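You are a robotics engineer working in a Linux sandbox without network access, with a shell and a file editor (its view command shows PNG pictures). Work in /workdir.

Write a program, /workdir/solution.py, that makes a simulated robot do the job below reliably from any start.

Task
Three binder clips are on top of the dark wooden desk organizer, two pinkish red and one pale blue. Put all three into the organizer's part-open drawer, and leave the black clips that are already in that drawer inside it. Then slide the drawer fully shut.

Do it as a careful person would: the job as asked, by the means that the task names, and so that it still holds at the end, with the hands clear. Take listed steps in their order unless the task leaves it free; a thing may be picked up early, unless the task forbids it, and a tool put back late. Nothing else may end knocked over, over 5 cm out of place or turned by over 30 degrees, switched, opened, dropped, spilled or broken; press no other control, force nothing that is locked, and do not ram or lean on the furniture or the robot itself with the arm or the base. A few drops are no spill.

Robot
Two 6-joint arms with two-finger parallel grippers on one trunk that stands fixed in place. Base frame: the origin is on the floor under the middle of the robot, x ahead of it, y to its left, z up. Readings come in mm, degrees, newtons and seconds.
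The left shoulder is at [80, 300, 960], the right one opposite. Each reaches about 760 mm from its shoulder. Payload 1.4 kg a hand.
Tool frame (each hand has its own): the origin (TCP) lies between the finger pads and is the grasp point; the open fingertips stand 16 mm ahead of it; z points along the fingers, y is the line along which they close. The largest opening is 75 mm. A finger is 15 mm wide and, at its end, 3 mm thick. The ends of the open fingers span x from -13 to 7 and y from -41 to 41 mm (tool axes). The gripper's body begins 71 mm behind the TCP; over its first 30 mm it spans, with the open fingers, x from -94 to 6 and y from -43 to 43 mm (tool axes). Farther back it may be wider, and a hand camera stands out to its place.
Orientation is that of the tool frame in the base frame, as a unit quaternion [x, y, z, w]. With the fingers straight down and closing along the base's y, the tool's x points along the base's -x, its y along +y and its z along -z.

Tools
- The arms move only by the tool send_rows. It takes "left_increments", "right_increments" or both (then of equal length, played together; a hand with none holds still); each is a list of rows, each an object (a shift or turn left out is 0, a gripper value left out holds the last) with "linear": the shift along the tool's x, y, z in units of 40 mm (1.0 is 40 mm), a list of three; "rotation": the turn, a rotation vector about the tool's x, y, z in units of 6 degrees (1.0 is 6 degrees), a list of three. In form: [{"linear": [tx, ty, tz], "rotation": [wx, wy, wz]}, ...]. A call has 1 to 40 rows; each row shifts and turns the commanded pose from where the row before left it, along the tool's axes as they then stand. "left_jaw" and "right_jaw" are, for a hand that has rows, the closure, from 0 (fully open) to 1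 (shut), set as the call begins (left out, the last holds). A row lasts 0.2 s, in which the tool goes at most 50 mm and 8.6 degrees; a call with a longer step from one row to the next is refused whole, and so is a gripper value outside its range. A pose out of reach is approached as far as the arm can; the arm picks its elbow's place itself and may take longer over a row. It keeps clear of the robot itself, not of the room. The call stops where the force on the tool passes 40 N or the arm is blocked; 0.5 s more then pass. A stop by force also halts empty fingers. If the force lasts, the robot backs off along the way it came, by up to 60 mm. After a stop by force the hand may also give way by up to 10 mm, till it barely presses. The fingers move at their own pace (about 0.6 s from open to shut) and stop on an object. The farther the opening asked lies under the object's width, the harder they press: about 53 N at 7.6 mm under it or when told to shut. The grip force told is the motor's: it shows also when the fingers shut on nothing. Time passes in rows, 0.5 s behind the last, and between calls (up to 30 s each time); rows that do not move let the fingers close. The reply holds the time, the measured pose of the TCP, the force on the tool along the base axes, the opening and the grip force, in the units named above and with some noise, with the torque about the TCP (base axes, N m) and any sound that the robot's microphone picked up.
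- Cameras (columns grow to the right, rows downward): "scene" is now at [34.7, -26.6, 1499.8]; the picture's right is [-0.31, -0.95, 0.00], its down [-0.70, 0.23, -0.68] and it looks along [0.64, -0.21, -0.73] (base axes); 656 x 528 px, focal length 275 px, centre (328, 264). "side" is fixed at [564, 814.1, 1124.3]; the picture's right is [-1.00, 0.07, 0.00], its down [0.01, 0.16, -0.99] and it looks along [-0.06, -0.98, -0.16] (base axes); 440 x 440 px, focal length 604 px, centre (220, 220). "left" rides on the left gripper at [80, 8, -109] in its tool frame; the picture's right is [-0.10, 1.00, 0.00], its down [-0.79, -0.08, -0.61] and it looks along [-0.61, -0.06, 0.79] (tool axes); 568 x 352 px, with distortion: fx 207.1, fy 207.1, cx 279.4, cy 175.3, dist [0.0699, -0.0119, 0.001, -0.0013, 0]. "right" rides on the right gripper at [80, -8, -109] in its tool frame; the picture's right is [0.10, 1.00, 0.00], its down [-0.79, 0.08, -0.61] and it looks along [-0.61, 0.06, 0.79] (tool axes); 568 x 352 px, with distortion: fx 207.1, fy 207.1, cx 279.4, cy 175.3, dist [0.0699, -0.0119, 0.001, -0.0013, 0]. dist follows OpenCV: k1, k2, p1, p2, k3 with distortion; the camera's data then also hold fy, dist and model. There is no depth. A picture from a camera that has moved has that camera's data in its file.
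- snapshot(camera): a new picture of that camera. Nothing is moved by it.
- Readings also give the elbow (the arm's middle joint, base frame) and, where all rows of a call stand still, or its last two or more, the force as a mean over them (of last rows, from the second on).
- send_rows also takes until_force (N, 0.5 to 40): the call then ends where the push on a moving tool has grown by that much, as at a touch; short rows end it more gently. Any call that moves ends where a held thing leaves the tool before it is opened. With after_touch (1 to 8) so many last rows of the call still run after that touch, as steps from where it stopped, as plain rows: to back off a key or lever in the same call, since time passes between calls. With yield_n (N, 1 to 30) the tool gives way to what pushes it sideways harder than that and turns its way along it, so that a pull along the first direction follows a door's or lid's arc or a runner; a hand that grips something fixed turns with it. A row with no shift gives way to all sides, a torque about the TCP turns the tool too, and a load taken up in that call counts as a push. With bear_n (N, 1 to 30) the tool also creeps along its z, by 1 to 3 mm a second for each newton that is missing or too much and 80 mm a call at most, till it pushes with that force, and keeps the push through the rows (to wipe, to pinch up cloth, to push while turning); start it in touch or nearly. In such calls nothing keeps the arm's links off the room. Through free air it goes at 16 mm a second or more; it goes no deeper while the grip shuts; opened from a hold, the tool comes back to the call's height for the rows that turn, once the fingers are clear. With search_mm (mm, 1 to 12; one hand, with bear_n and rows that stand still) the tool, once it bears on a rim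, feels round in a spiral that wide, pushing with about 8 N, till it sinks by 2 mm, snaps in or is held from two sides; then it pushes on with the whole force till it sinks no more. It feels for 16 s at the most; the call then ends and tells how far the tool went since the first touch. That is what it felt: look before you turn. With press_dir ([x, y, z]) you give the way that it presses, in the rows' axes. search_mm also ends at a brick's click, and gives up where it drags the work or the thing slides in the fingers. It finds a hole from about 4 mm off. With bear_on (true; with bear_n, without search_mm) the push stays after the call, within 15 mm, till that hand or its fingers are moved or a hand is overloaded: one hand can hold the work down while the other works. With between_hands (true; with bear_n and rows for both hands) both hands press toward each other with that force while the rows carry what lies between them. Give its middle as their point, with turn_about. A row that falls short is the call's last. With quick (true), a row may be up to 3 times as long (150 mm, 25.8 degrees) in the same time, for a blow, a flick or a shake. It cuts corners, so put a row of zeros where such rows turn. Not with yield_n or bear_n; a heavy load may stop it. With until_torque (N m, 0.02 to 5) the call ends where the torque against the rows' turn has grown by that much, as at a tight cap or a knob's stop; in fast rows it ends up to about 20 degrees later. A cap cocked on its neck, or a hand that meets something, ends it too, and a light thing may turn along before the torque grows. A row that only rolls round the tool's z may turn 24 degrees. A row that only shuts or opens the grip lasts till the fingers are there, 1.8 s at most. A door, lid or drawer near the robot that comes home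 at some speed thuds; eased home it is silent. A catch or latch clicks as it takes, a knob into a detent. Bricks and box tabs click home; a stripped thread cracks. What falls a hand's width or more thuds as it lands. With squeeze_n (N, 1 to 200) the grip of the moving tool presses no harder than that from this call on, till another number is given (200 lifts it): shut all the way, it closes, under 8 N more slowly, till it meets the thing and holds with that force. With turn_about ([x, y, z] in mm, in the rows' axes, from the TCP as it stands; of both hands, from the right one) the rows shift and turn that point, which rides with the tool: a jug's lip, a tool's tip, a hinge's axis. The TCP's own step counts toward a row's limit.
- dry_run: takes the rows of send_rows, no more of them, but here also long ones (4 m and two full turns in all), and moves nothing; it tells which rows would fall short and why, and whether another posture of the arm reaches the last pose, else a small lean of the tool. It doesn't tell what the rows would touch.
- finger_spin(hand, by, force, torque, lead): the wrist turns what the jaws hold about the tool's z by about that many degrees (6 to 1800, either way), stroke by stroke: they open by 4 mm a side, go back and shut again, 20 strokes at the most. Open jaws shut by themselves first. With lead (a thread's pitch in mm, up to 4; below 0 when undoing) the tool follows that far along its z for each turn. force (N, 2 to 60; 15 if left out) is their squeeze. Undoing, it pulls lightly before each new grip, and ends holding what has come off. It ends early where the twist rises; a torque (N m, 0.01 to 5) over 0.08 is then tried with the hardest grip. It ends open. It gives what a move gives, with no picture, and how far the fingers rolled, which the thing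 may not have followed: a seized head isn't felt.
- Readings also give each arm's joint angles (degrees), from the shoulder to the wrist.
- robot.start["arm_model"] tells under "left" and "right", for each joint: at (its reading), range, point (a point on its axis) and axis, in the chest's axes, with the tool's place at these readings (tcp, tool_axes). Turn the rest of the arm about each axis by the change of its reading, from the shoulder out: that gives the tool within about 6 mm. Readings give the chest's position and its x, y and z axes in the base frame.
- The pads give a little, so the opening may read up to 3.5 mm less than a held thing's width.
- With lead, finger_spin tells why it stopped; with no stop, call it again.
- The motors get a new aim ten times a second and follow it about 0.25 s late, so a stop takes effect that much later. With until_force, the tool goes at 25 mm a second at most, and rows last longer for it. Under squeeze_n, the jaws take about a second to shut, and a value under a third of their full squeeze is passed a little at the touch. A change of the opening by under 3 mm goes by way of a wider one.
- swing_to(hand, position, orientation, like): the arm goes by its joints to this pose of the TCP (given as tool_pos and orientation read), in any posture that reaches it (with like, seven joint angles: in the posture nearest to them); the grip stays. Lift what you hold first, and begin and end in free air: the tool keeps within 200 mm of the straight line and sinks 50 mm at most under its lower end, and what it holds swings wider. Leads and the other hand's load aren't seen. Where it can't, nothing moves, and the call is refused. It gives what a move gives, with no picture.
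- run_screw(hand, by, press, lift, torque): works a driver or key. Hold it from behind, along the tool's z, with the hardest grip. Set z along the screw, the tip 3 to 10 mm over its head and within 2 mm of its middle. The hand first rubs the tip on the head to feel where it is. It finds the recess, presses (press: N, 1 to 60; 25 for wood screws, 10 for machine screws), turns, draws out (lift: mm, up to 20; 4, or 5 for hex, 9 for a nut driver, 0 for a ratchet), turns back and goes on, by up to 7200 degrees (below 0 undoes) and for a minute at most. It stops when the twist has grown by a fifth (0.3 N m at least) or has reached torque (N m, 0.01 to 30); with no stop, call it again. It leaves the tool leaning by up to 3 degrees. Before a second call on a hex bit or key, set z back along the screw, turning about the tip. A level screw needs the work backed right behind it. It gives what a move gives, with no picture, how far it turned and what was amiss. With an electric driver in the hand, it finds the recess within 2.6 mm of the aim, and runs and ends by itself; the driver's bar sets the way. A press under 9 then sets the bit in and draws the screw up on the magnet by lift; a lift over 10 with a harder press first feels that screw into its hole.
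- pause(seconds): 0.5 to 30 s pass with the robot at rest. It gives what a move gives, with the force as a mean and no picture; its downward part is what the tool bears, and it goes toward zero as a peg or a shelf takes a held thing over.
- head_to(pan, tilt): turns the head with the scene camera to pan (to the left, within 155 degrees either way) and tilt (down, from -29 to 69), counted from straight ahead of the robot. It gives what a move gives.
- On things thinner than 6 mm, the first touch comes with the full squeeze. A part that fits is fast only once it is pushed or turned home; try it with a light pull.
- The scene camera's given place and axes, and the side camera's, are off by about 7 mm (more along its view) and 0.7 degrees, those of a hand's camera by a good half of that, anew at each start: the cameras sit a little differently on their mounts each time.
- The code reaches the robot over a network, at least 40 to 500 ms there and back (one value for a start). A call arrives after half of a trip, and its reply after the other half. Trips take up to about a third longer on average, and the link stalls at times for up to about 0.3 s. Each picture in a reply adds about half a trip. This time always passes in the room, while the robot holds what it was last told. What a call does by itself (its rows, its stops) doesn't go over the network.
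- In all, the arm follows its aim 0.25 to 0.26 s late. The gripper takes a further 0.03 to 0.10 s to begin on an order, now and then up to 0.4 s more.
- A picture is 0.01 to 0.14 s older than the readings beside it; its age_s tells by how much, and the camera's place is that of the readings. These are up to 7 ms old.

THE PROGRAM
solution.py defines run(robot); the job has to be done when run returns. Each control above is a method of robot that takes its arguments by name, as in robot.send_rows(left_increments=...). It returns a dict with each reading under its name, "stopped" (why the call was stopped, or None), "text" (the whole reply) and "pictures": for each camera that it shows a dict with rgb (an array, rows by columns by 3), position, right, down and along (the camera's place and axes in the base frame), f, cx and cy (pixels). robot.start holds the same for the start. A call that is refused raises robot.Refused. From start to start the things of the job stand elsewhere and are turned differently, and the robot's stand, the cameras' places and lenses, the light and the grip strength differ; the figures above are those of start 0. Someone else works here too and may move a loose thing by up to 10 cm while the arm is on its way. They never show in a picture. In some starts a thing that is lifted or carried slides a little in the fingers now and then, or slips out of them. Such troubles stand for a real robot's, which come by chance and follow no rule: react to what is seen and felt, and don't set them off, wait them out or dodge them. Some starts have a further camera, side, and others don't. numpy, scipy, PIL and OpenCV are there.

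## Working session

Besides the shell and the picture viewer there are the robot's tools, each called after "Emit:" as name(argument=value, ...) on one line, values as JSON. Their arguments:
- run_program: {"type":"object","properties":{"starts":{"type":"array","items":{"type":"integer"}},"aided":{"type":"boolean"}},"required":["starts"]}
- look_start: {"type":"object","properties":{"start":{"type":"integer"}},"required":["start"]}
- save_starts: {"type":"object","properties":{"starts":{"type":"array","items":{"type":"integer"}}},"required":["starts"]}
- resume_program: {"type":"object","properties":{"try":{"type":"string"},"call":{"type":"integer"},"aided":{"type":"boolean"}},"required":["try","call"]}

Start 0 reads:
time_s: 0.0
left_tool_pos: [308.9, 300.5, 1032.8]
left_orientation: [0.0, 1.0, -0.003, 0.007]
left_force: [-0.2, -0.2, -0.1]
left_moment: [0.01, 0.01, -0.01]
left_finger_gap: 75.2
left_grasp_force: 0.1
left_joint angles: [-0.3, 4.8, 0.0, 87.4, 87.0, 89.6, -0.3]
left_elbow: [101.9, 301.2, 1224.8]
right_tool_pos: [294.0, -161.2, 1034.3]
right_orientation: [-0.001, 1.0, -0.001, 0.005]
right_force: [-0.4, 0.3, 0.1]
right_moment: [-0.02, 0.02, 0.02]
right_finger_gap: 75.0
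right_grasp_force: 0.2
right_joint angles: [26.7, 9.2, 0.0, 82.1, 88.2, 90.3, 26.6]
right_elbow: [117.4, -273.5, 1220.3]
chest position: [-0.0, -0.1, 959.9]
chest axes: [[1.0, -0.0002, 0.0], [0.0002, 1.0, 0.0], [0.0, 0.0, 1.0]]
head pan, tilt: [-18.2, 47.3]
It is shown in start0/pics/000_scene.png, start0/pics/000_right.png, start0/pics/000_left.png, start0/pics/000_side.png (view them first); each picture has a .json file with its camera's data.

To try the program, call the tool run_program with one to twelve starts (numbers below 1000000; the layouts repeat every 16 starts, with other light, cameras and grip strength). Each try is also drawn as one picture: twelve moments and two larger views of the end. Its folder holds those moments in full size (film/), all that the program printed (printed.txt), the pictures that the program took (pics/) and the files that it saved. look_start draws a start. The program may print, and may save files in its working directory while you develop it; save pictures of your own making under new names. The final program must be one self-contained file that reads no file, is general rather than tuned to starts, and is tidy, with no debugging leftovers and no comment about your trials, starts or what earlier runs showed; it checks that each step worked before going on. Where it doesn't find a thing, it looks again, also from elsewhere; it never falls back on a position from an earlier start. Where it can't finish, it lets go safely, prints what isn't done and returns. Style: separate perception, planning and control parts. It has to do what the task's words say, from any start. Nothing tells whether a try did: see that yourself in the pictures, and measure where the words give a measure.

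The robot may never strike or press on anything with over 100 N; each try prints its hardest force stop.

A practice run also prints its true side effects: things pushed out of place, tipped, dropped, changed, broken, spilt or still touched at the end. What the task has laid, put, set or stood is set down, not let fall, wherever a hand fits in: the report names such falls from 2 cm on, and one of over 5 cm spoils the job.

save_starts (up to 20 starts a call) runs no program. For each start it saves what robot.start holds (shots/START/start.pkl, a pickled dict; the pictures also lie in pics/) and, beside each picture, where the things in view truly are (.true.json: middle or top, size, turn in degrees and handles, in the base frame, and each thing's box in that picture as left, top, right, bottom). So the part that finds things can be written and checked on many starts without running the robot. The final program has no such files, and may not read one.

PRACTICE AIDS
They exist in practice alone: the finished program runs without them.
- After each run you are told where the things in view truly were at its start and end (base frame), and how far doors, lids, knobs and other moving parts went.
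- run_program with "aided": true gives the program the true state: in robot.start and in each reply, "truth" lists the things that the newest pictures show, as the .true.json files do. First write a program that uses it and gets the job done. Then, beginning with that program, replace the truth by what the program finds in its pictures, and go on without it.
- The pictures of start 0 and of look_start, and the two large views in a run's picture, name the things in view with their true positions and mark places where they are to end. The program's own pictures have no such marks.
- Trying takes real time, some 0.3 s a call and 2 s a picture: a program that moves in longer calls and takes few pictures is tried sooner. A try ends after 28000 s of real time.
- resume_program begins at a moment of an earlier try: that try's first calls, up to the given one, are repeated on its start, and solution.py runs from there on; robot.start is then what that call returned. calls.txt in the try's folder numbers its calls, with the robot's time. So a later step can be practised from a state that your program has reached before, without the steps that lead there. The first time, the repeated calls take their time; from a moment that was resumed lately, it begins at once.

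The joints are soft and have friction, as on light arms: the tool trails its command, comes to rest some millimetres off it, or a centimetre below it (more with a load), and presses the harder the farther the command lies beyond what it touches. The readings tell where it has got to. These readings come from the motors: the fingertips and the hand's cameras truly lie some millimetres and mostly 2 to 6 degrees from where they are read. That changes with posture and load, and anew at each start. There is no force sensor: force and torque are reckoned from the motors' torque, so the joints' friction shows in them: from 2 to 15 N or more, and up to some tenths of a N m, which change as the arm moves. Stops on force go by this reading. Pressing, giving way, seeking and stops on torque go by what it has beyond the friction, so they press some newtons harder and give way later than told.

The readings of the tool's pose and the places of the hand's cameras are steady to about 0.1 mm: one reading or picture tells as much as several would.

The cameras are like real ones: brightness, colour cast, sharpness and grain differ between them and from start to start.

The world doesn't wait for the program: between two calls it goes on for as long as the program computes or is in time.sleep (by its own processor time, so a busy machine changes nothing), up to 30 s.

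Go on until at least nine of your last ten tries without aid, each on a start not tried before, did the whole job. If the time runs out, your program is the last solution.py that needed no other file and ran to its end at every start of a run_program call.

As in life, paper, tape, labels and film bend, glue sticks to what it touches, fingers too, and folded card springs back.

```bash
cd /workdir; ls -laR . | head -50; cat start0/pics/*.json; nproc; free -g; python3 -V
```

```text
.:
total 16
drwxr-xr-x  4 agent agent 4096 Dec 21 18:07 .
drwxr-xr-x 22 root  root  4096 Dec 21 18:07 ..
drwxr-xr-x  2 agent agent 4096 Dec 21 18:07 pics
drwxr-xr-x  3 agent agent 4096 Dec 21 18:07 start0

./pics:
total 8
drwxr-xr-x 2 agent agent 4096 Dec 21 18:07 .
drwxr-xr-x 4 agent agent 4096 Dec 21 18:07 ..

./start0:
total 12
drwxr-xr-x 3 agent agent 4096 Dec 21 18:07 .
drwxr-xr-x 4 agent agent 4096 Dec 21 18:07 ..
drwxr-xr-x 2 agent agent 4096 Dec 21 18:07 pics

./start0/pics:
total 1396
drwxr-xr-x 2 agent agent   4096 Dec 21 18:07 .
drwxr-xr-x 3 agent agent   4096 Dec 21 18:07 ..
-rw-r--r-- 1 agent agent    274 Jan  1  1970 000_left.json
-rw-r--r-- 1 agent agent 265559 Jan  1  1970 000_left.png
-rw-r--r-- 1 agent agent    275 Jan  1  1970 000_right.json
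-rw-r--r-- 1 agent agent 307898 Jan  1  1970 000_right.png
-rw-r--r-- 1 agent agent    196 Jan  1  1970 000_scene.json
-rw-r--r-- 1 agent agent 568442 Jan  1  1970 000_scene.png
-rw-r--r-- 1 agent agent    196 Jan  1  1970 000_side.json
-rw-r--r-- 1 agent agent 255911 Jan  1  1970 000_side.png
{"position": [226.8, 308.9, 1140.6], "right": [0.099, 0.9951, -0.0062], "down": [0.7785, -0.0736, 0.6234], "along": [0.6198, -0.0666, -0.782], "f": 207.1, "cx": 279.4, "cy": 175.3, "fy": 207.1, "dist": [0.0699, -0.0119, 0.001, -0.0013, 0], "model": "radial", "age_s": 0.023}{"position": [212.4, -169.1, 1142.7], "right": [-0.0984, 0.9951, -0.0019], "down": [0.7811, 0.0784, 0.6195], "along": [0.6167, 0.0595, -0.785], "f": 207.1, "cx": 279.4, "cy": 175.3, "fy": 207.1, "dist": [0.0699, -0.0119, 0.001, -0.0013, 0], "model": "radial", "age_s": 0.043}{"position": [34.7, -26.6, 1499.8], "right": [-0.3127, -0.9499, 0.0], "down": [-0.6977, 0.2296, -0.6786], "along": [0.6446, -0.2122, -0.7345], "f": 274.8, "cx": 328.0, "cy": 264.0, "age_s": 0.049}{"position": [564.0, 814.1, 1124.3], "right": [-0.9978, 0.0658, 0.0], "down": [0.0108, 0.1631, -0.9865], "along": [-0.0649, -0.9844, -0.1635], "f": 604.4, "cx": 220.0, "cy": 220.0, "age_s": 0.027}2
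               total        used        free      shared  buff/cache   available
Mem:               3           0           3           0           0           3
Swap:              0           0           0
Python 3.13.15
```

View /workdir/start0/pics/000_scene.png

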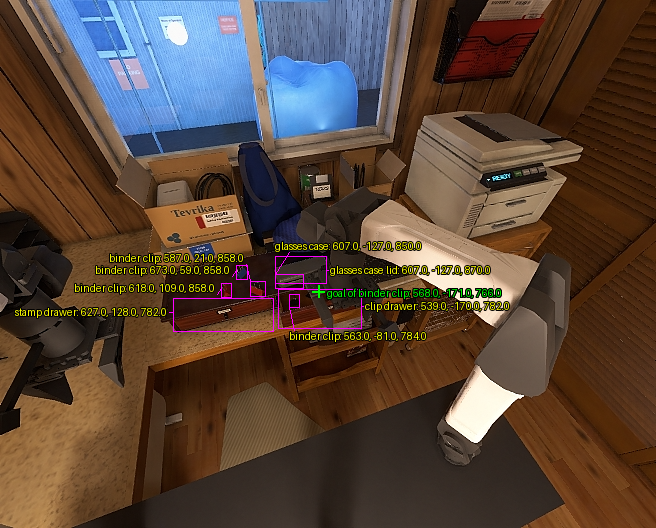

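View /workdir/start0/pics/000_right.png

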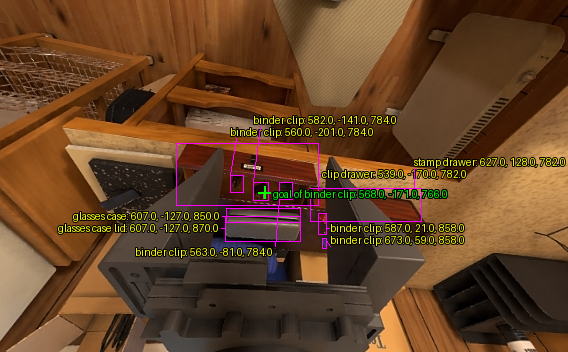

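View /workdir/start0/pics/000_left.png

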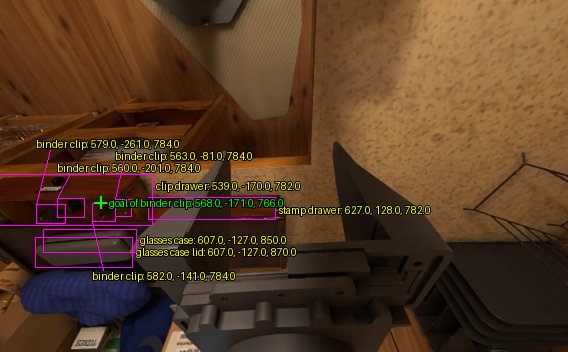

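View /workdir/start0/pics/000_side.png

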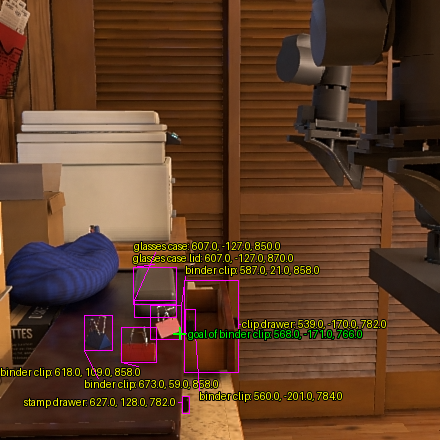

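Emit:
save_starts(starts=[0,1,2,3,4,5,6,7,8,9,10,11,12,13,14,15])

```text
shots/0: start.pkl, pics/000_scene.true.json, pics/000_right.true.json, pics/000_left.true.json, pics/000_side.true.json
shots/1: start.pkl, pics/000_scene.true.json, pics/000_right.true.json, pics/000_left.true.json, pics/000_side.true.json
shots/2: start.pkl, pics/000_scene.true.json, pics/000_right.true.json, pics/000_left.true.json, pics/000_side.true.json
shots/3: start.pkl, pics/000_scene.true.json, pics/000_right.true.json, pics/000_left.true.json, pics/000_side.true.json
shots/4: start.pkl, pics/000_scene.true.json, pics/000_right.true.json, pics/000_left.true.json, pics/000_side.true.json
shots/5: start.pkl, pics/000_scene.true.json, pics/000_right.true.json, pics/000_left.true.json, pics/000_side.true.json
shots/6: start.pkl, pics/000_scene.true.json, pics/000_right.true.json, pics/000_left.true.json, pics/000_side.true.json
shots/7: start.pkl, pics/000_scene.true.json, pics/000_right.true.json, pics/000_left.true.json, pics/000_side.true.json
shots/8: start.pkl, pics/000_scene.true.json, pics/000_right.true.json, pics/000_left.true.json, pics/000_side.true.json
shots/9: start.pkl, pics/000_scene.true.json, pics/000_right.true.json, pics/000_left.true.json, pics/000_side.true.json
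shots/10: start.pkl, pics/000_scene.true.json, pics/000_right.true.json, pics/000_left.true.json, pics/000_side.true.json
shots/11: start.pkl, pics/000_scene.true.json, pics/000_right.true.json, pics/000_left.true.json, pics/000_side.true.json
shots/12: start.pkl, pics/000_scene.true.json, pics/000_right.true.json, pics/000_left.true.json, pics/000_side.true.json
shots/13: start.pkl, pics/000_scene.true.json, pics/000_right.true.json, pics/000_left.true.json, pics/000_side.true.json
shots/14: start.pkl, pics/000_scene.true.json, pics/000_right.true.json, pics/000_left.true.json, pics/000_side.true.json
shots/15: start.pkl, pics/000_scene.true.json, pics/000_right.true.json, pics/000_left.true.json, pics/000_side.true.json
```

```bash
cd /workdir; ls -R shots/0; cat shots/0/pics/*scene.true.json; echo; cat shots/0/pics/*right.true.json; python3 -c "
import pickle
s=pickle.load(open('shots/0/start.pkl','rb'))
for k,v in s.items():
    if k=='pictures':
        for c,p in v.items(): print(c,{a:(b if a!='rgb' else b.shape) for a,b in p.items()})
    else: print(k,':',v)
"; pip list 2>/dev/null
```

```text
shots/0:
pics
start.pkl

shots/0/pics:
000_left.json
000_left.png
000_left.true.json
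000_right.json
000_right.png
000_right.true.json
000_scene.json
000_scene.png
000_scene.true.json
000_side.json
000_side.png
000_side.true.json
{"time_s": 0.0, "things": [{"name": "binder clip", "centre": [618.0, 109.0, 858.0], "size": [41.0, 22.0, 36.0], "yaw": -2.0, "tilt": 0, "foot_top_z": [840.0, 876.0], "box": [221, 283, 231, 297]}, {"name": "clip drawer", "top": [568.0, -171.0, 766.0], "size": [256.0, 132.0], "yaw": -92.0}, {"name": "binder clip", "centre": [673.0, 59.0, 858.0], "size": [32.0, 22.0, 36.0], "yaw": -47.0, "tilt": 0, "foot_top_z": [840.0, 876.0], "box": [236, 265, 247, 279]}, {"name": "binder clip", "centre": [587.0, 21.0, 858.0], "size": [41.0, 22.0, 36.0], "yaw": -131.0, "tilt": 0, "foot_top_z": [840.0, 876.0], "box": [250, 281, 265, 296]}, {"name": "clip drawer", "centre": [539.0, -170.0, 782.0], "handles": [[474.0, -168.0, 789.0]], "moves": "slides", "axis": [-1.0, 0.03, 0.0], "now": 80.0, "shut_open": [0.0, 110.0], "box": [278, 289, 361, 328]}, {"name": "glasses case lid", "centre": [607.0, -127.0, 870.0], "handles": [[576.0, -128.0, 866.0]], "moves": "turns", "axis": [-0.03, 1.0, 0.0], "pivot": [638.0, -126.0, 860.0], "now": -0.0, "shut_open": [0.0, 100.0], "box": [275, 256, 326, 283]}, {"name": "glasses case", "centre": [607.0, -127.0, 850.0], "size": [165.0, 62.0, 20.0], "yaw": -88.0, "tilt": 0, "foot_top_z": [840.0, 860.0], "box": [275, 274, 303, 288]}, {"name": "binder clip", "centre": [560.0, -201.0, 784.0], "size": [32.0, 22.0, 36.0], "yaw": -10.0, "tilt": 0, "foot_top_z": [766.0, 802.0]}, {"name": "binder clip", "centre": [563.0, -81.0, 784.0], "size": [32.0, 22.0, 36.0], "yaw": -90.0, "tilt": 0, "foot_top_z": [766.0, 802.0], "box": [289, 294, 299, 307]}, {"name": "binder clip", "centre": [582.0, -141.0, 784.0], "size": [32.0, 22.0, 36.0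], "yaw": -50.0, "tilt": 0, "foot_top_z": [766.0, 802.0]}, {"name": "binder clip", "centre": [579.0, -261.0, 784.0], "size": [32.0, 22.0, 36.0], "yaw": 30.0, "tilt": 0, "foot_top_z": [766.0, 802.0]}, {"name": "stamp drawer", "centre": [627.0, 128.0, 782.0], "handles": [[562.0, 129.0, 789.0]], "moves": "slides", "axis": [-1.0, 0.03, 0.0], "now": 0.0, "shut_open": [0.0, 110.0], "box": [173, 298, 273, 331]}]}
{"time_s": 0.0, "things": [{"name": "binder clip", "centre": [618.0, 109.0, 858.0], "size": [41.0, 22.0, 36.0], "yaw": -2.0, "tilt": 0, "foot_top_z": [840.0, 876.0]}, {"name": "clip drawer", "top": [568.0, -171.0, 766.0], "size": [256.0, 132.0], "yaw": -92.0}, {"name": "binder clip", "centre": [673.0, 59.0, 858.0], "size": [32.0, 22.0, 36.0], "yaw": -47.0, "tilt": 0, "foot_top_z": [840.0, 876.0], "box": [322, 238, 326, 248]}, {"name": "binder clip", "centre": [587.0, 21.0, 858.0], "size": [41.0, 22.0, 36.0], "yaw": -131.0, "tilt": 0, "foot_top_z": [840.0, 876.0], "box": [318, 213, 326, 234]}, {"name": "clip drawer", "centre": [539.0, -170.0, 782.0], "handles": [[474.0, -168.0, 789.0]], "moves": "slides", "axis": [-1.0, 0.03, 0.0], "now": 80.0, "shut_open": [0.0, 110.0], "box": [176, 143, 318, 205]}, {"name": "glasses case lid", "centre": [607.0, -127.0, 870.0], "handles": [[576.0, -128.0, 866.0]], "moves": "turns", "axis": [-0.03, 1.0, 0.0], "pivot": [638.0, -126.0, 860.0], "now": -0.0, "shut_open": [0.0, 100.0], "box": [225, 216, 300, 241]}, {"name": "glasses case", "centre": [607.0, -127.0, 850.0], "size": [165.0, 62.0, 20.0], "yaw": -88.0, "tilt": 0, "foot_top_z": [840.0, 860.0], "box": [226, 208, 300, 222]}, {"name": "binder clip", "centre": [560.0, -201.0, 784.0], "size": [32.0, 22.0, 36.0], "yaw": -10.0, "tilt": 0, "foot_top_z": [766.0, 802.0], "box": [230, 175,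 243, 192]}, {"name": "binder clip", "centre": [563.0, -81.0, 784.0], "size": [32.0, 22.0, 36.0], "yaw": -90.0, "tilt": 0, "foot_top_z": [766.0, 802.0], "box": [279, 182, 292, 199]}, {"name": "binder clip", "centre": [582.0, -141.0, 784.0], "size": [32.0, 22.0, 36.0], "yaw": -50.0, "tilt": 0, "foot_top_z": [766.0, 802.0], "box": [253, 182, 268, 200]}, {"name": "binder clip", "centre": [579.0, -261.0, 784.0], "size": [32.0, 22.0, 36.0], "yaw": 30.0, "tilt": 0, "foot_top_z": [766.0, 802.0]}, {"name": "stamp drawer", "centre": [627.0, 128.0, 782.0], "handles": [[562.0, 129.0, 789.0]], "moves": "slides", "axis": [-1.0, 0.03, 0.0], "now": 0.0, "shut_open": [0.0, 110.0], "box": [310, 188, 421, 221]}]}stopped : None
text : time_s: 0.0
left_tool_pos: [308.9, 300.5, 1032.8]
left_orientation: [0.0, 1.0, -0.003, 0.007]
left_force: [-0.2, -0.2, -0.1]
left_moment: [0.01, 0.01, -0.01]
left_finger_gap: 75.2
left_grasp_force: 0.1
left_joint angles: [-0.3, 4.8, 0.0, 87.4, 87.0, 89.6, -0.3]
left_elbow: [101.9, 301.2, 1224.8]
right_tool_pos: [294.0, -161.2, 1034.3]
right_orientation: [-0.001, 1.0, -0.001, 0.005]
right_force: [-0.4, 0.3, 0.1]
right_moment: [-0.02, 0.02, 0.02]
right_finger_gap: 75.0
right_grasp_force: 0.2
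right_joint angles: [26.7, 9.2, 0.0, 82.1, 88.2, 90.3, 26.6]
right_elbow: [117.4, -273.5, 1220.3]
chest position: [-0.0, -0.1, 959.9]
chest axes: [[1.0, -0.0002, 0.0], [0.0002, 1.0, 0.0], [0.0, 0.0, 1.0]]
head pan, tilt: [-18.2, 47.3]
time_s : 0.0
left_tool_pos : [308.9, 300.5, 1032.8]
left_orientation : [0.0, 1.0, -0.003, 0.007]
left_force : [-0.2, -0.2, -0.1]
left_moment : [0.01, 0.01, -0.01]
left_finger_gap : 75.2
left_grasp_force : 0.1
left_joint angles : [-0.3, 4.8, 0.0, 87.4, 87.0, 89.6, -0.3]
left_elbow : [101.9, 301.2, 1224.8]
right_tool_pos : [294.0, -161.2, 1034.3]
right_orientation : [-0.001, 1.0, -0.001, 0.005]
right_force : [-0.4, 0.3, 0.1]
right_moment : [-0.02, 0.02, 0.02]
right_finger_gap : 75.0
right_grasp_force : 0.2
right_joint angles : [26.7, 9.2, 0.0, 82.1, 88.2, 90.3, 26.6]
right_elbow : [117.4, -273.5, 1220.3]
chest position : [-0.0, -0.1, 959.9]
chest axes : [[1.0, -0.0002, 0.0], [0.0002, 1.0, 0.0], [0.0, 0.0, 1.0]]
head pan, tilt : [-18.2, 47.3]
scene {'position': array([  34.7,  -26.6, 1499.8]), 'right': array([-0.3127, -0.9499,  0.    ]), 'down': array([-0.6977,  0.2296, -0.6786]), 'along': array([ 0.6446, -0.2122, -0.7345]), 'f': 274.8, 'cx': 328.0, 'cy': 264.0, 'age_s': 0.049, 'rgb': (528, 656, 3)}
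right {'position': array([ 212.4, -169.1, 1142.7]), 'right': array([-0.0984,  0.9951, -0.0019]), 'down': array([0.7811, 0.0784, 0.6195]), 'along': array([ 0.6167,  0.0595, -0.785 ]), 'f': 207.1, 'cx': 279.4, 'cy': 175.3, 'fy': 207.1, 'dist': array([ 0.0699, -0.0119,  0.001 , -0.0013,  0.    ]), 'model': 'radial', 'age_s': 0.043, 'rgb': (352, 568, 3)}
left {'position': array([ 226.8,  308.9, 1140.6]), 'right': array([ 0.099 ,  0.9951, -0.0062]), 'down': array([ 0.7785, -0.0736,  0.6234]), 'along': array([ 0.6198, -0.0666, -0.782 ]), 'f': 207.1, 'cx': 279.4, 'cy': 175.3, 'fy': 207.1, 'dist': array([ 0.0699, -0.0119,  0.001 , -0.0013,  0.    ]), 'model': 'radial', 'age_s': 0.023, 'rgb': (352, 568, 3)}
side {'position': array([ 564. ,  814.1, 1124.3]), 'right': array([-0.9978,  0.0658,  0.    ]), 'down': array([ 0.0108,  0.1631, -0.9865]), 'along': array([-0.0649, -0.9844, -0.1635]), 'f': 604.4, 'cx': 220.0, 'cy': 220.0, 'age_s': 0.027, 'rgb': (440, 440, 3)}
arm_model : {'left': {'at': [-0.32, 4.83, 0.0, 87.36, 86.98, 89.57, -0.33], 'range': [[-148.0, 173.0], [-88.0, 118.0], [0.0, 0.0], [2.0, 175.0], [-88.0, 88.0], [2.0, 178.0], [-118.0, 118.0]], 'point': [[60.0, 300.0, -40.9], [80.0, 300.1, 0.0], [80.0, 300.1, 0.0], [102.2, 300.2, 263.1], [349.3, 301.6, 313.7], [389.9, 301.9, 240.2], [350.9, 301.4, 204.4]], 'axis': [[0.0, 0.0, -1.0], [-0.0056, 1.0, 0.0], [0.0, 0.0, 0.0], [-0.0056, 1.0, 0.0], [-0.0056, 1.0, 0.0], [0.9999, 0.0056, 0.0145], [-0.0146, 0.0074, 0.9999]], 'slides': [False, False, False, False, False, False, False], 'tcp': [308.8, 300.4, 72.8], 'tool_axes': [[-0.9999, 0.0001, -0.0146], [0.0002, 1.0, -0.0074], [0.0146, -0.0074, -0.9999]]}, 'right': {'at': [26.7, 9.22, 0.0, 82.1, 88.17, 90.32, 26.56], 'range': [[-148.0, 173.0], [-88.0, 118.0], [0.0, 0.0], [2.0, 175.0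], [-88.0, 88.0], [2.0, 178.0], [-118.0, 118.0]], 'point': [[60.0, -300.0, -40.9], [77.9, -291.0, 0.0], [77.9, -291.0, 0.0], [115.6, -272.0, 260.6], [335.7, -161.3, 314.9], [371.6, -143.3, 241.3], [336.6, -161.1, 205.7]], 'axis': [[0.0, 0.0, 1.0], [-0.4493, 0.8934, 0.0], [0.0, 0.0, 0.0], [-0.4493, 0.8934, 0.0], [-0.4493, 0.8934, 0.0], [-0.8933, -0.4493, -0.0089], [0.0105, -0.001, -0.9999]], 'slides': [False, False, False, False, False, False, False], 'tcp': [294.0, -161.3, 74.2], 'tool_axes': [[-0.9999, -0.0024, -0.0105], [-0.0024, 1.0, -0.001], [0.0105, -0.001, -0.9999]]}}
```

```bash
cd /workdir; python3 -c "
import numpy, scipy, cv2, PIL; print(numpy.__version__, scipy.__version__, cv2.__version__, PIL.__version__)
import importlib
for m in ['matplotlib','torch','sklearn','skimage','numba','mujoco']:
    try: importlib.import_module(m); print(m,'ok')
    except Exception as e: print(m,'no')
"; which gcc g++ cc clang
python3 - <<'E'
import json,glob,pickle
for s in range(16):
    th={}
    for f in glob.glob(f'shots/{s}/pics/*.true.json'):
        for t in json.load(open(f))['things']:
            t.pop('box',None); th[json.dumps(t)]=t
    st=pickle.load(open(f'shots/{s}/start.pkl','rb'))
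    print('=====',s,list(st['pictures']),st['left_tool_pos'],st['right_tool_pos'],st['head pan, tilt'],st['chest position'], st['pictures']['scene']['f'], st['pictures']['right']['f'])
    for t in sorted(th.values(),key=lambda t:(t['name'],-t.get('centre',[0,0,0])[2])):
        if t['name']=='glasses case lid': continue
        print('  ',t['name'],t.get('centre',t.get('top')),t.get('size',''),t.get('yaw',''),t.get('now',''),t.get('handles',''),t.get('tilt',''))
E
```

```text
2.3.5 1.16.1 4.12.0 12.3.0
matplotlib no
torch no
sklearn no
skimage no
numba no
mujoco ok
===== 0 ['scene', 'right', 'left', 'side'] [308.9, 300.5, 1032.8] [294.0, -161.2, 1034.3] [-18.2, 47.3] [-0.0, -0.1, 959.9] 274.8 207.1
   binder clip [618.0, 109.0, 858.0] [41.0, 22.0, 36.0] -2.0   0
   binder clip [673.0, 59.0, 858.0] [32.0, 22.0, 36.0] -47.0   0
   binder clip [587.0, 21.0, 858.0] [41.0, 22.0, 36.0] -131.0   0
   binder clip [560.0, -201.0, 784.0] [32.0, 22.0, 36.0] -10.0   0
   binder clip [563.0, -81.0, 784.0] [32.0, 22.0, 36.0] -90.0   0
   binder clip [582.0, -141.0, 784.0] [32.0, 22.0, 36.0] -50.0   0
   binder clip [579.0, -261.0, 784.0] [32.0, 22.0, 36.0] 30.0   0
   clip drawer [539.0, -170.0, 782.0]   80.0 [[474.0, -168.0, 789.0]] 
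   clip drawer [568.0, -171.0, 766.0] [256.0, 132.0] -92.0   
   glasses case [607.0, -127.0, 850.0] [165.0, 62.0, 20.0] -88.0   0
   stamp drawer [627.0, 128.0, 782.0]   0.0 [[562.0, 129.0, 789.0]] 
===== 1 ['scene', 'right', 'left', 'side'] [306.7, 300.3, 1033.2] [297.6, -157.6, 1034.0] [0.2, 40.7] [-0.1, -0.1, 960.0] 267.3 207.1
   binder clip [665.0, 184.0, 858.0] [41.0, 22.0, 36.0] -140.0   0
   binder clip [638.0, -48.0, 858.0] [32.0, 22.0, 36.0] -140.0   0
   binder clip [585.0, 52.0, 858.0] [41.0, 22.0, 36.0] 166.0   0
   binder clip [563.0, -131.0, 784.0] [32.0, 22.0, 36.0] -90.0   0
   binder clip [560.0, -251.0, 784.0] [32.0, 22.0, 36.0] -10.0   0
   binder clip [582.0, -191.0, 784.0] [32.0, 22.0, 36.0] -50.0   0
   binder clip [579.0, -311.0, 784.0] [32.0, 22.0, 36.0] 30.0   0
   clip drawer [539.0, -220.0, 782.0]   80.0 [[474.0, -218.0, 789.0]] 
   clip drawer [568.0, -221.0, 766.0] [256.0, 132.0] -92.0   
   desk organizer [655.0, -73.0, 798.0] [635.0, 190.0, 97.0] -92.0   0
   glasses case [607.0, -177.0, 850.0] [165.0, 62.0, 20.0] -88.0   0
===== 2 ['scene', 'right', 'left', 'side'] [249.2, 479.2, 1030.1] [260.1, -98.2, 1031.2] [-3.5, 57.1] [0.1, -0.0, 959.9] 296.9 207.1
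   binder clip [698.0, 284.0, 858.0] [41.0, 22.0, 36.0] -138.0   0
   binder clip [618.0, 220.0, 858.0] [32.0, 22.0, 36.0] 175.0   0
   binder clip [681.0, 151.0, 858.0] [41.0, 22.0, 36.0] 37.0   0
   binder clip [560.0, -151.0, 784.0] [32.0, 22.0, 36.0] -10.0   0
   binder clip [563.0, -31.0, 784.0] [32.0, 22.0, 36.0] -90.0   0
   binder clip [582.0, -91.0, 784.0] [32.0, 22.0, 36.0] -50.0   0
   binder clip [579.0, -211.0, 784.0] [32.0, 22.0, 36.0] 30.0   0
   clip drawer [539.0, -120.0, 782.0]   80.0 [[474.0, -118.0, 789.0]] 
   clip drawer [568.0, -121.0, 766.0] [256.0, 132.0] -92.0   
   glasses case [607.0, -77.0, 850.0] [165.0, 62.0, 20.0] -88.0   0
===== 3 ['scene', 'right', 'left', 'side'] [304.7, 299.5, 1031.8] [277.3, -182.5, 1032.1] [-22.4, 64.9] [-0.0, -0.1, 960.2] 265.7 207.1
   binder clip [713.0, 90.0, 858.0] [41.0, 22.0, 36.0] -141.0   0
   binder clip [633.0, 17.0, 858.0] [32.0, 22.0, 36.0] 9.0   0
   binder clip [640.0, 85.0, 858.0] [41.0, 22.0, 36.0] -166.0   0
   binder clip [560.0, -201.0, 784.0] [32.0, 22.0, 36.0] -10.0   0
   binder clip [563.0, -81.0, 784.0] [32.0, 22.0, 36.0] -90.0   0
   binder clip [582.0, -141.0, 784.0] [32.0, 22.0, 36.0] -50.0   0
   binder clip [579.0, -261.0, 784.0] [32.0, 22.0, 36.0] 30.0   0
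   clip drawer [539.0, -170.0, 782.0]   80.0 [[474.0, -168.0, 789.0]] 
   clip drawer [568.0, -171.0, 766.0] [256.0, 132.0] -92.0   
   glasses case [607.0, -127.0, 850.0] [165.0, 62.0, 20.0] -88.0   0
   stamp drawer [627.0, 128.0, 782.0]   0.0 [[562.0, 129.0, 789.0]] 
===== 4 ['scene', 'right', 'left', 'side'] [306.2, 300.4, 1033.4] [245.8, -124.4, 1034.8] [-12.5, 53.1] [-0.1, -0.1, 960.2] 334.2 207.1
   binder clip [629.0, 80.0, 858.0] [41.0, 22.0, 36.0] -54.0   0
   binder clip [745.0, 218.0, 858.0] [32.0, 22.0, 36.0] -149.0   0
   binder clip [702.0, 64.0, 858.0] [41.0, 22.0, 36.0] -104.0   0
   clip drawer [589.0, -170.0, 782.0]   80.0 [[524.0, -168.0, 789.0]] 
   clip drawer [618.0, -171.0, 766.0] [256.0, 132.0] -92.0   
===== 5 ['scene', 'right', 'left', 'side'] [306.0, 300.0, 1032.4] [296.7, -159.2, 1033.9] [-0.8, 53.0] [-0.1, 0.1, 959.9] 269.0 207.1
   binder clip [668.0, 134.0, 858.0] [41.0, 22.0, 36.0] -175.0   0
   binder clip [583.0, 33.0, 858.0] [32.0, 22.0, 36.0] -96.0   0
   binder clip [723.0, 84.0, 858.0] [41.0, 22.0, 36.0] 144.0   0
   binder clip [563.0, -131.0, 784.0] [32.0, 22.0, 36.0] -90.0   0
   binder clip [560.0, -251.0, 784.0] [32.0, 22.0, 36.0] -10.0   0
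   binder clip [582.0, -191.0, 784.0] [32.0, 22.0, 36.0] -50.0   0
   binder clip [579.0, -311.0, 784.0] [32.0, 22.0, 36.0] 30.0   0
   clip drawer [539.0, -220.0, 782.0]   80.0 [[474.0, -218.0, 789.0]] 
   clip drawer [568.0, -221.0, 766.0] [256.0, 132.0] -92.0   
   desk organizer [655.0, -73.0, 798.0] [635.0, 190.0, 97.0] -92.0   0
   glasses case [607.0, -177.0, 850.0] [165.0, 62.0, 20.0] -88.0   0
===== 6 ['scene', 'right', 'left', 'side'] [252.8, 465.9, 1031.8] [246.8, -118.3, 1032.0] [-7.3, 53.7] [-0.0, -0.1, 960.2] 275.7 207.1
   binder clip [657.0, 305.0, 858.0] [41.0, 22.0, 36.0] -172.0   0
   binder clip [614.0, 51.0, 858.0] [32.0, 22.0, 36.0] 155.0   0
   binder clip [708.0, 123.0, 858.0] [41.0, 22.0, 36.0] 175.0   0
   binder clip [560.0, -151.0, 784.0] [32.0, 22.0, 36.0] -10.0   0
   binder clip [563.0, -31.0, 784.0] [32.0, 22.0, 36.0] -90.0   0
   binder clip [582.0, -91.0, 784.0] [32.0, 22.0, 36.0] -50.0   0
   binder clip [579.0, -211.0, 784.0] [32.0, 22.0, 36.0] 30.0   0
   clip drawer [539.0, -120.0, 782.0]   80.0 [[474.0, -118.0, 789.0]] 
   clip drawer [568.0, -121.0, 766.0] [256.0, 132.0] -92.0   
   glasses case [607.0, -77.0, 850.0] [165.0, 62.0, 20.0] -88.0   0
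===== 7 ['scene', 'right', 'left', 'side'] [306.1, 299.5, 1032.9] [273.5, -190.4, 1032.3] [-17.8, 59.6] [0.2, -0.1, 960.0] 269.9 207.1
   binder clip [693.0, 62.0, 858.0] [41.0, 22.0, 36.0] 107.0   0
   binder clip [582.0, 160.0, 858.0] [32.0, 22.0, 36.0] 108.0   0
   binder clip [612.0, 19.0, 858.0] [41.0, 22.0, 36.0] -155.0   0
   binder clip [560.0, -251.0, 784.0] [32.0, 22.0, 36.0] -10.0   0
   binder clip [563.0, -131.0, 784.0] [32.0, 22.0, 36.0] -90.0   0
   binder clip [582.0, -191.0, 784.0] [32.0, 22.0, 36.0] -50.0   0
   binder clip [579.0, -311.0, 784.0] [32.0, 22.0, 36.0] 30.0   0
   clip drawer [539.0, -220.0, 782.0]   80.0 [[474.0, -218.0, 789.0]] 
   clip drawer [568.0, -221.0, 766.0] [256.0, 132.0] -92.0   
   glasses case [607.0, -177.0, 850.0] [165.0, 62.0, 20.0] -88.0   0
===== 8 ['scene', 'right', 'left', 'side'] [306.6, 299.9, 1030.6] [241.0, -126.2, 1031.7] [-10.9, 44.9] [-0.0, 0.1, 959.9] 290.4 207.1
   binder clip [626.0, 115.0, 858.0] [41.0, 22.0, 36.0] 26.0   0
   binder clip [667.0, 21.0, 858.0] [32.0, 22.0, 36.0] -74.0   0
   binder clip [585.0, 34.0, 858.0] [41.0, 22.0, 36.0] -85.0   0
   binder clip [563.0, -131.0, 784.0] [32.0, 22.0, 36.0] -90.0   0
   binder clip [560.0, -251.0, 784.0] [32.0, 22.0, 36.0] -10.0   0
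   binder clip [582.0, -191.0, 784.0] [32.0, 22.0, 36.0] -50.0   0
   clip drawer [539.0, -220.0, 782.0]   80.0 [[474.0, -218.0, 789.0]] 
   clip drawer [568.0, -221.0, 766.0] [256.0, 132.0] -92.0   
   glasses case [607.0, -177.0, 850.0] [165.0, 62.0, 20.0] -88.0   0
===== 9 ['scene', 'right', 'left', 'side'] [306.5, 300.1, 1030.6] [288.2, -165.6, 1031.5] [-9.3, 43.5] [-0.1, -0.1, 960.1] 328.0 207.1
   binder clip [718.0, 168.0, 858.0] [41.0, 22.0, 36.0] -109.0   0
   binder clip [705.0, 80.0, 858.0] [32.0, 22.0, 36.0] -49.0   0
   binder clip [623.0, 13.0, 858.0] [41.0, 22.0, 36.0] 121.0   0
   binder clip [560.0, -201.0, 784.0] [32.0, 22.0, 36.0] -10.0   0
   binder clip [563.0, -81.0, 784.0] [32.0, 22.0, 36.0] -90.0   0
   binder clip [582.0, -141.0, 784.0] [32.0, 22.0, 36.0] -50.0   0
   binder clip [579.0, -261.0, 784.0] [32.0, 22.0, 36.0] 30.0   0
   clip drawer [539.0, -170.0, 782.0]   80.0 [[474.0, -168.0, 789.0]] 
   clip drawer [568.0, -171.0, 766.0] [256.0, 132.0] -92.0   
   glasses case [607.0, -127.0, 850.0] [165.0, 62.0, 20.0] -88.0   0
   stamp drawer [627.0, 128.0, 782.0]   0.0 [[562.0, 129.0, 789.0]] 
===== 10 ['scene', 'right', 'left', 'side'] [259.1, 461.1, 1031.7] [397.8, -299.5, 884.5] [-8.5, 48.7] [0.1, -0.0, 959.9] 323.9 207.1
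   binder clip [718.0, 227.0, 858.0] [41.0, 22.0, 36.0] -158.0   0
   binder clip [648.0, 231.0, 858.0] [32.0, 22.0, 36.0] 178.0   0
   binder clip [695.0, 84.0, 858.0] [41.0, 22.0, 36.0] -28.0   0
   binder clip [579.0, -261.0, 784.0] [32.0, 22.0, 36.0] 30.0   0
   binder clip [560.0, -201.0, 784.0] [32.0, 22.0, 36.0] -10.0   0
   binder clip [582.0, -141.0, 784.0] [32.0, 22.0, 36.0] -50.0   0
   binder clip [563.0, -81.0, 784.0] [32.0, 22.0, 36.0] -90.0   0
   clip drawer [539.0, -170.0, 782.0]   80.0 [[474.0, -168.0, 789.0]] 
   clip drawer [568.0, -171.0, 766.0] [256.0, 132.0] -92.0   
   composition book [665.0, -425.0, 770.0] [160.0, 220.0, 17.0] -91.0   0
   glasses case [607.0, -127.0, 850.0] [165.0, 62.0, 20.0] -88.0   0
   pen [731.0, -408.0, 849.0] [10.0, 9.0, 140.0] -107.0   22
   pencil [736.0, -375.0, 853.0] [8.0, 7.0, 151.0] -83.0   25
   spiral notebook [660.0, -442.0, 756.0] [200.0, 255.0, 12.0] -88.0   0
   staple remover [641.0, -457.0, 800.0] [28.0, 64.0, 42.0] -160.0   0
===== 11 ['scene', 'right', 'left', 'side'] [247.8, 475.0, 1031.1] [397.4, -302.9, 884.8] [3.9, 54.6] [-0.1, 0.0, 959.9] 286.2 207.1
   binder clip [708.0, 230.0, 858.0] [41.0, 22.0, 36.0] 92.0   0
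   binder clip [667.0, 281.0, 858.0] [32.0, 22.0, 36.0] -95.0   0
   binder clip [672.0, 124.0, 858.0] [41.0, 22.0, 36.0] -47.0   0
   binder clip [579.0, -211.0, 784.0] [32.0, 22.0, 36.0] 30.0   0
   binder clip [560.0, -151.0, 784.0] [32.0, 22.0, 36.0] -10.0   0
   binder clip [582.0, -91.0, 784.0] [32.0, 22.0, 36.0] -50.0   0
   binder clip [563.0, -31.0, 784.0] [32.0, 22.0, 36.0] -90.0   0
   clip drawer [539.0, -120.0, 782.0]   80.0 [[474.0, -118.0, 789.0]] 
   clip drawer [568.0, -121.0, 766.0] [256.0, 132.0] -92.0   
   composition book [665.0, -375.0, 770.0] [160.0, 220.0, 17.0] -91.0   0
   glasses case [607.0, -77.0, 850.0] [165.0, 62.0, 20.0] -88.0   0
   pen [731.0, -358.0, 849.0] [10.0, 9.0, 140.0] -107.0   22
   pencil [736.0, -325.0, 853.0] [8.0, 7.0, 151.0] -83.0   25
   spiral notebook [660.0, -392.0, 756.0] [200.0, 255.0, 12.0] -88.0   0
   staple remover [641.0, -407.0, 800.0] [28.0, 64.0, 42.0] -160.0   0
===== 12 ['scene', 'right', 'left', 'side'] [306.4, 300.4, 1030.0] [251.4, -107.8, 1031.7] [-12.8, 57.0] [-0.2, -0.1, 960.1] 313.8 207.1
   binder clip [578.0, 182.0, 858.0] [41.0, 22.0, 36.0] -102.0   0
   binder clip [615.0, 74.0, 858.0] [32.0, 22.0, 36.0] 77.0   0
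   binder clip [608.0, 7.0, 858.0] [41.0, 22.0, 36.0] -50.0   0
   binder clip [563.0, -81.0, 784.0] [32.0, 22.0, 36.0] -90.0   0
   binder clip [560.0, -201.0, 784.0] [32.0, 22.0, 36.0] -10.0   0
   binder clip [582.0, -141.0, 784.0] [32.0, 22.0, 36.0] -50.0   0
   binder clip [579.0, -261.0, 784.0] [32.0, 22.0, 36.0] 30.0   0
   clip drawer [539.0, -170.0, 782.0]   80.0 [[474.0, -168.0, 789.0]] 
   clip drawer [568.0, -171.0, 766.0] [256.0, 132.0] -92.0   
   glasses case [607.0, -127.0, 850.0] [165.0, 62.0, 20.0] -88.0   0
   stamp drawer [627.0, 128.0, 782.0]   0.0 [[562.0, 129.0, 789.0]] 
===== 13 ['scene', 'right', 'left', 'side'] [272.6, 449.5, 1028.5] [254.2, -106.7, 1031.8] [-5.0, 62.2] [-0.0, -0.2, 960.0] 249.2 207.1
   binder clip [692.0, 118.0, 858.0] [41.0, 22.0, 36.0] -163.0   0
   binder clip [591.0, 107.0, 858.0] [32.0, 22.0, 36.0] -147.0   0
   binder clip [665.0, 56.0, 858.0] [41.0, 22.0, 36.0] 2.0   0
   binder clip [563.0, -81.0, 784.0] [32.0, 22.0, 36.0] -90.0   0
   binder clip [560.0, -201.0, 784.0] [32.0, 22.0, 36.0] -10.0   0
   binder clip [582.0, -141.0, 784.0] [32.0, 22.0, 36.0] -50.0   0
   binder clip [579.0, -261.0, 784.0] [32.0, 22.0, 36.0] 30.0   0
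   clip drawer [539.0, -170.0, 782.0]   80.0 [[474.0, -168.0, 789.0]] 
   clip drawer [568.0, -171.0, 766.0] [256.0, 132.0] -92.0   
   glasses case [607.0, -127.0, 850.0] [165.0, 62.0, 20.0] -88.0   0
===== 14 ['scene', 'right', 'left', 'side'] [254.1, 470.1, 1030.4] [249.4, -112.8, 1032.1] [10.1, 58.8] [0.2, -0.0, 959.9] 305.5 207.1
   binder clip [659.0, 269.0, 858.0] [41.0, 22.0, 36.0] 80.0   0
   binder clip [635.0, 180.0, 858.0] [32.0, 22.0, 36.0] -107.0   0
   binder clip [651.0, 70.0, 858.0] [41.0, 22.0, 36.0] -2.0   0
   binder clip [610.0, -151.0, 784.0] [32.0, 22.0, 36.0] -10.0   0
   binder clip [613.0, -31.0, 784.0] [32.0, 22.0, 36.0] -90.0   0
   clip drawer [589.0, -120.0, 782.0]   80.0 [[524.0, -118.0, 789.0]] 
   clip drawer [618.0, -121.0, 766.0] [256.0, 132.0] -92.0   
   glasses case [657.0, -77.0, 850.0] [165.0, 62.0, 20.0] -88.0   0
===== 15 ['scene', 'right', 'left', 'side'] [255.8, 468.0, 1029.7] [399.2, -301.0, 884.6] [7.6, 42.6] [-0.0, -0.1, 960.0] 292.2 207.1
   binder clip [716.0, 254.0, 858.0] [41.0, 22.0, 36.0] 35.0   0
   binder clip [590.0, 62.0, 858.0] [32.0, 22.0, 36.0] 99.0   0
   binder clip [687.0, 159.0, 858.0] [41.0, 22.0, 36.0] 109.0   0
   binder clip [579.0, -211.0, 784.0] [32.0, 22.0, 36.0] 30.0   0
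   binder clip [560.0, -151.0, 784.0] [32.0, 22.0, 36.0] -10.0   0
   binder clip [582.0, -91.0, 784.0] [32.0, 22.0, 36.0] -50.0   0
   binder clip [563.0, -31.0, 784.0] [32.0, 22.0, 36.0] -90.0   0
   clip drawer [539.0, -120.0, 782.0]   80.0 [[474.0, -118.0, 789.0]] 
   clip drawer [568.0, -121.0, 766.0] [256.0, 132.0] -92.0   
   composition book [665.0, -375.0, 770.0] [160.0, 220.0, 17.0] -91.0   0
   glasses case [607.0, -77.0, 850.0] [165.0, 62.0, 20.0] -88.0   0
   pen [731.0, -358.0, 849.0] [10.0, 9.0, 140.0] -107.0   22
   pencil [736.0, -325.0, 853.0] [8.0, 7.0, 151.0] -83.0   25
   spiral notebook [660.0, -392.0, 756.0] [200.0, 255.0, 12.0] -88.0   0
   staple remover [641.0, -407.0, 800.0] [28.0, 64.0, 42.0] -160.0   0which: no gcc in (/usr/local/sbin:/usr/local/bin:/usr/sbin:/usr/bin:/sbin:/bin)
which: no g++ in (/usr/local/sbin:/usr/local/bin:/usr/sbin:/usr/bin:/sbin:/bin)
which: no cc in (/usr/local/sbin:/usr/local/bin:/usr/sbin:/usr/bin:/sbin:/bin)
which: no clang in (/usr/local/sbin:/usr/local/bin:/usr/sbin:/usr/bin:/sbin:/bin)
```

```bash
cd /workdir; mkdir -p v; python3 - <<'E'
from PIL import Image
W=Image.new('RGB',(4*480,4*330))
for s in range(16):
    im=Image.open(f'shots/{s}/pics/000_scene.png').crop((160,180,480,400)).resize((480,330),Image.LANCZOS)
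    W.paste(im,((s%4)*480,(s//4)*330))
W.save('v/a.png')
E
```

```text
(no output)
```

View /workdir/v/a.png

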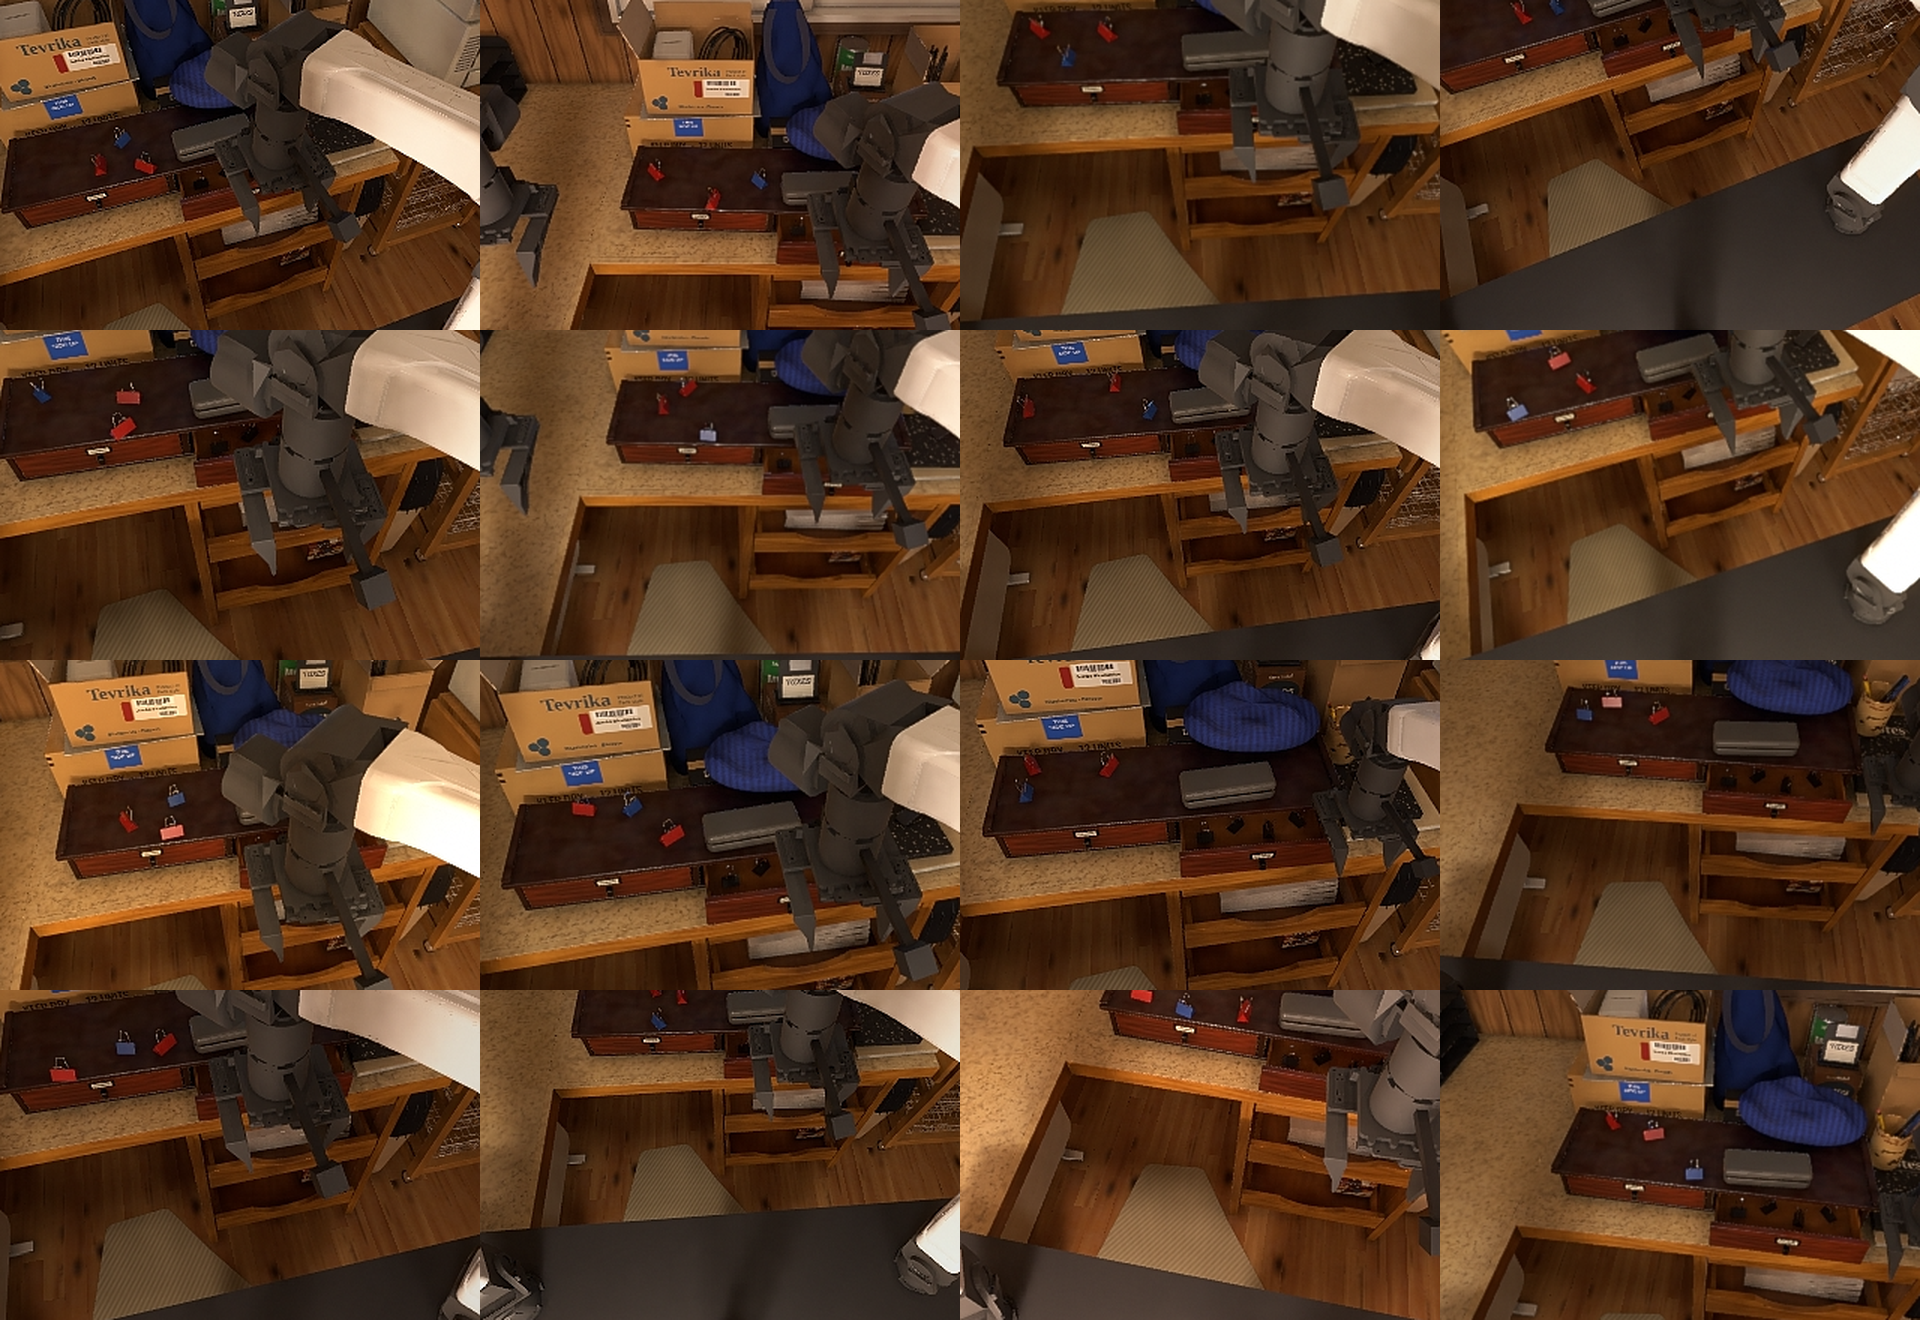

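```bash
cd /workdir; python3 - <<'E'
from PIL import Image
W=Image.new('RGB',(1800,1400))
for i,s in enumerate([0,1,5,12]):
    im=Image.open(f'shots/{s}/pics/000_side.png').crop((0,200,300,440)).resize((900,700),Image.LANCZOS)
    W.paste(im,((i%2)*900,(i//2)*700))
W.save('v/a.png')
im=Image.open('shots/10/pics/000_scene.png').crop((150,160,480,360)).resize((1650,1000),Image.LANCZOS)
im=im.point(lambda v:int(255*(v/255)**0.6))
im.save('v/b.png')
im=Image.open('shots/10/pics/000_right.png').resize((1704,1056),Image.LANCZOS)
im.save('v/c.png')
E
```

```text
(no output)
```

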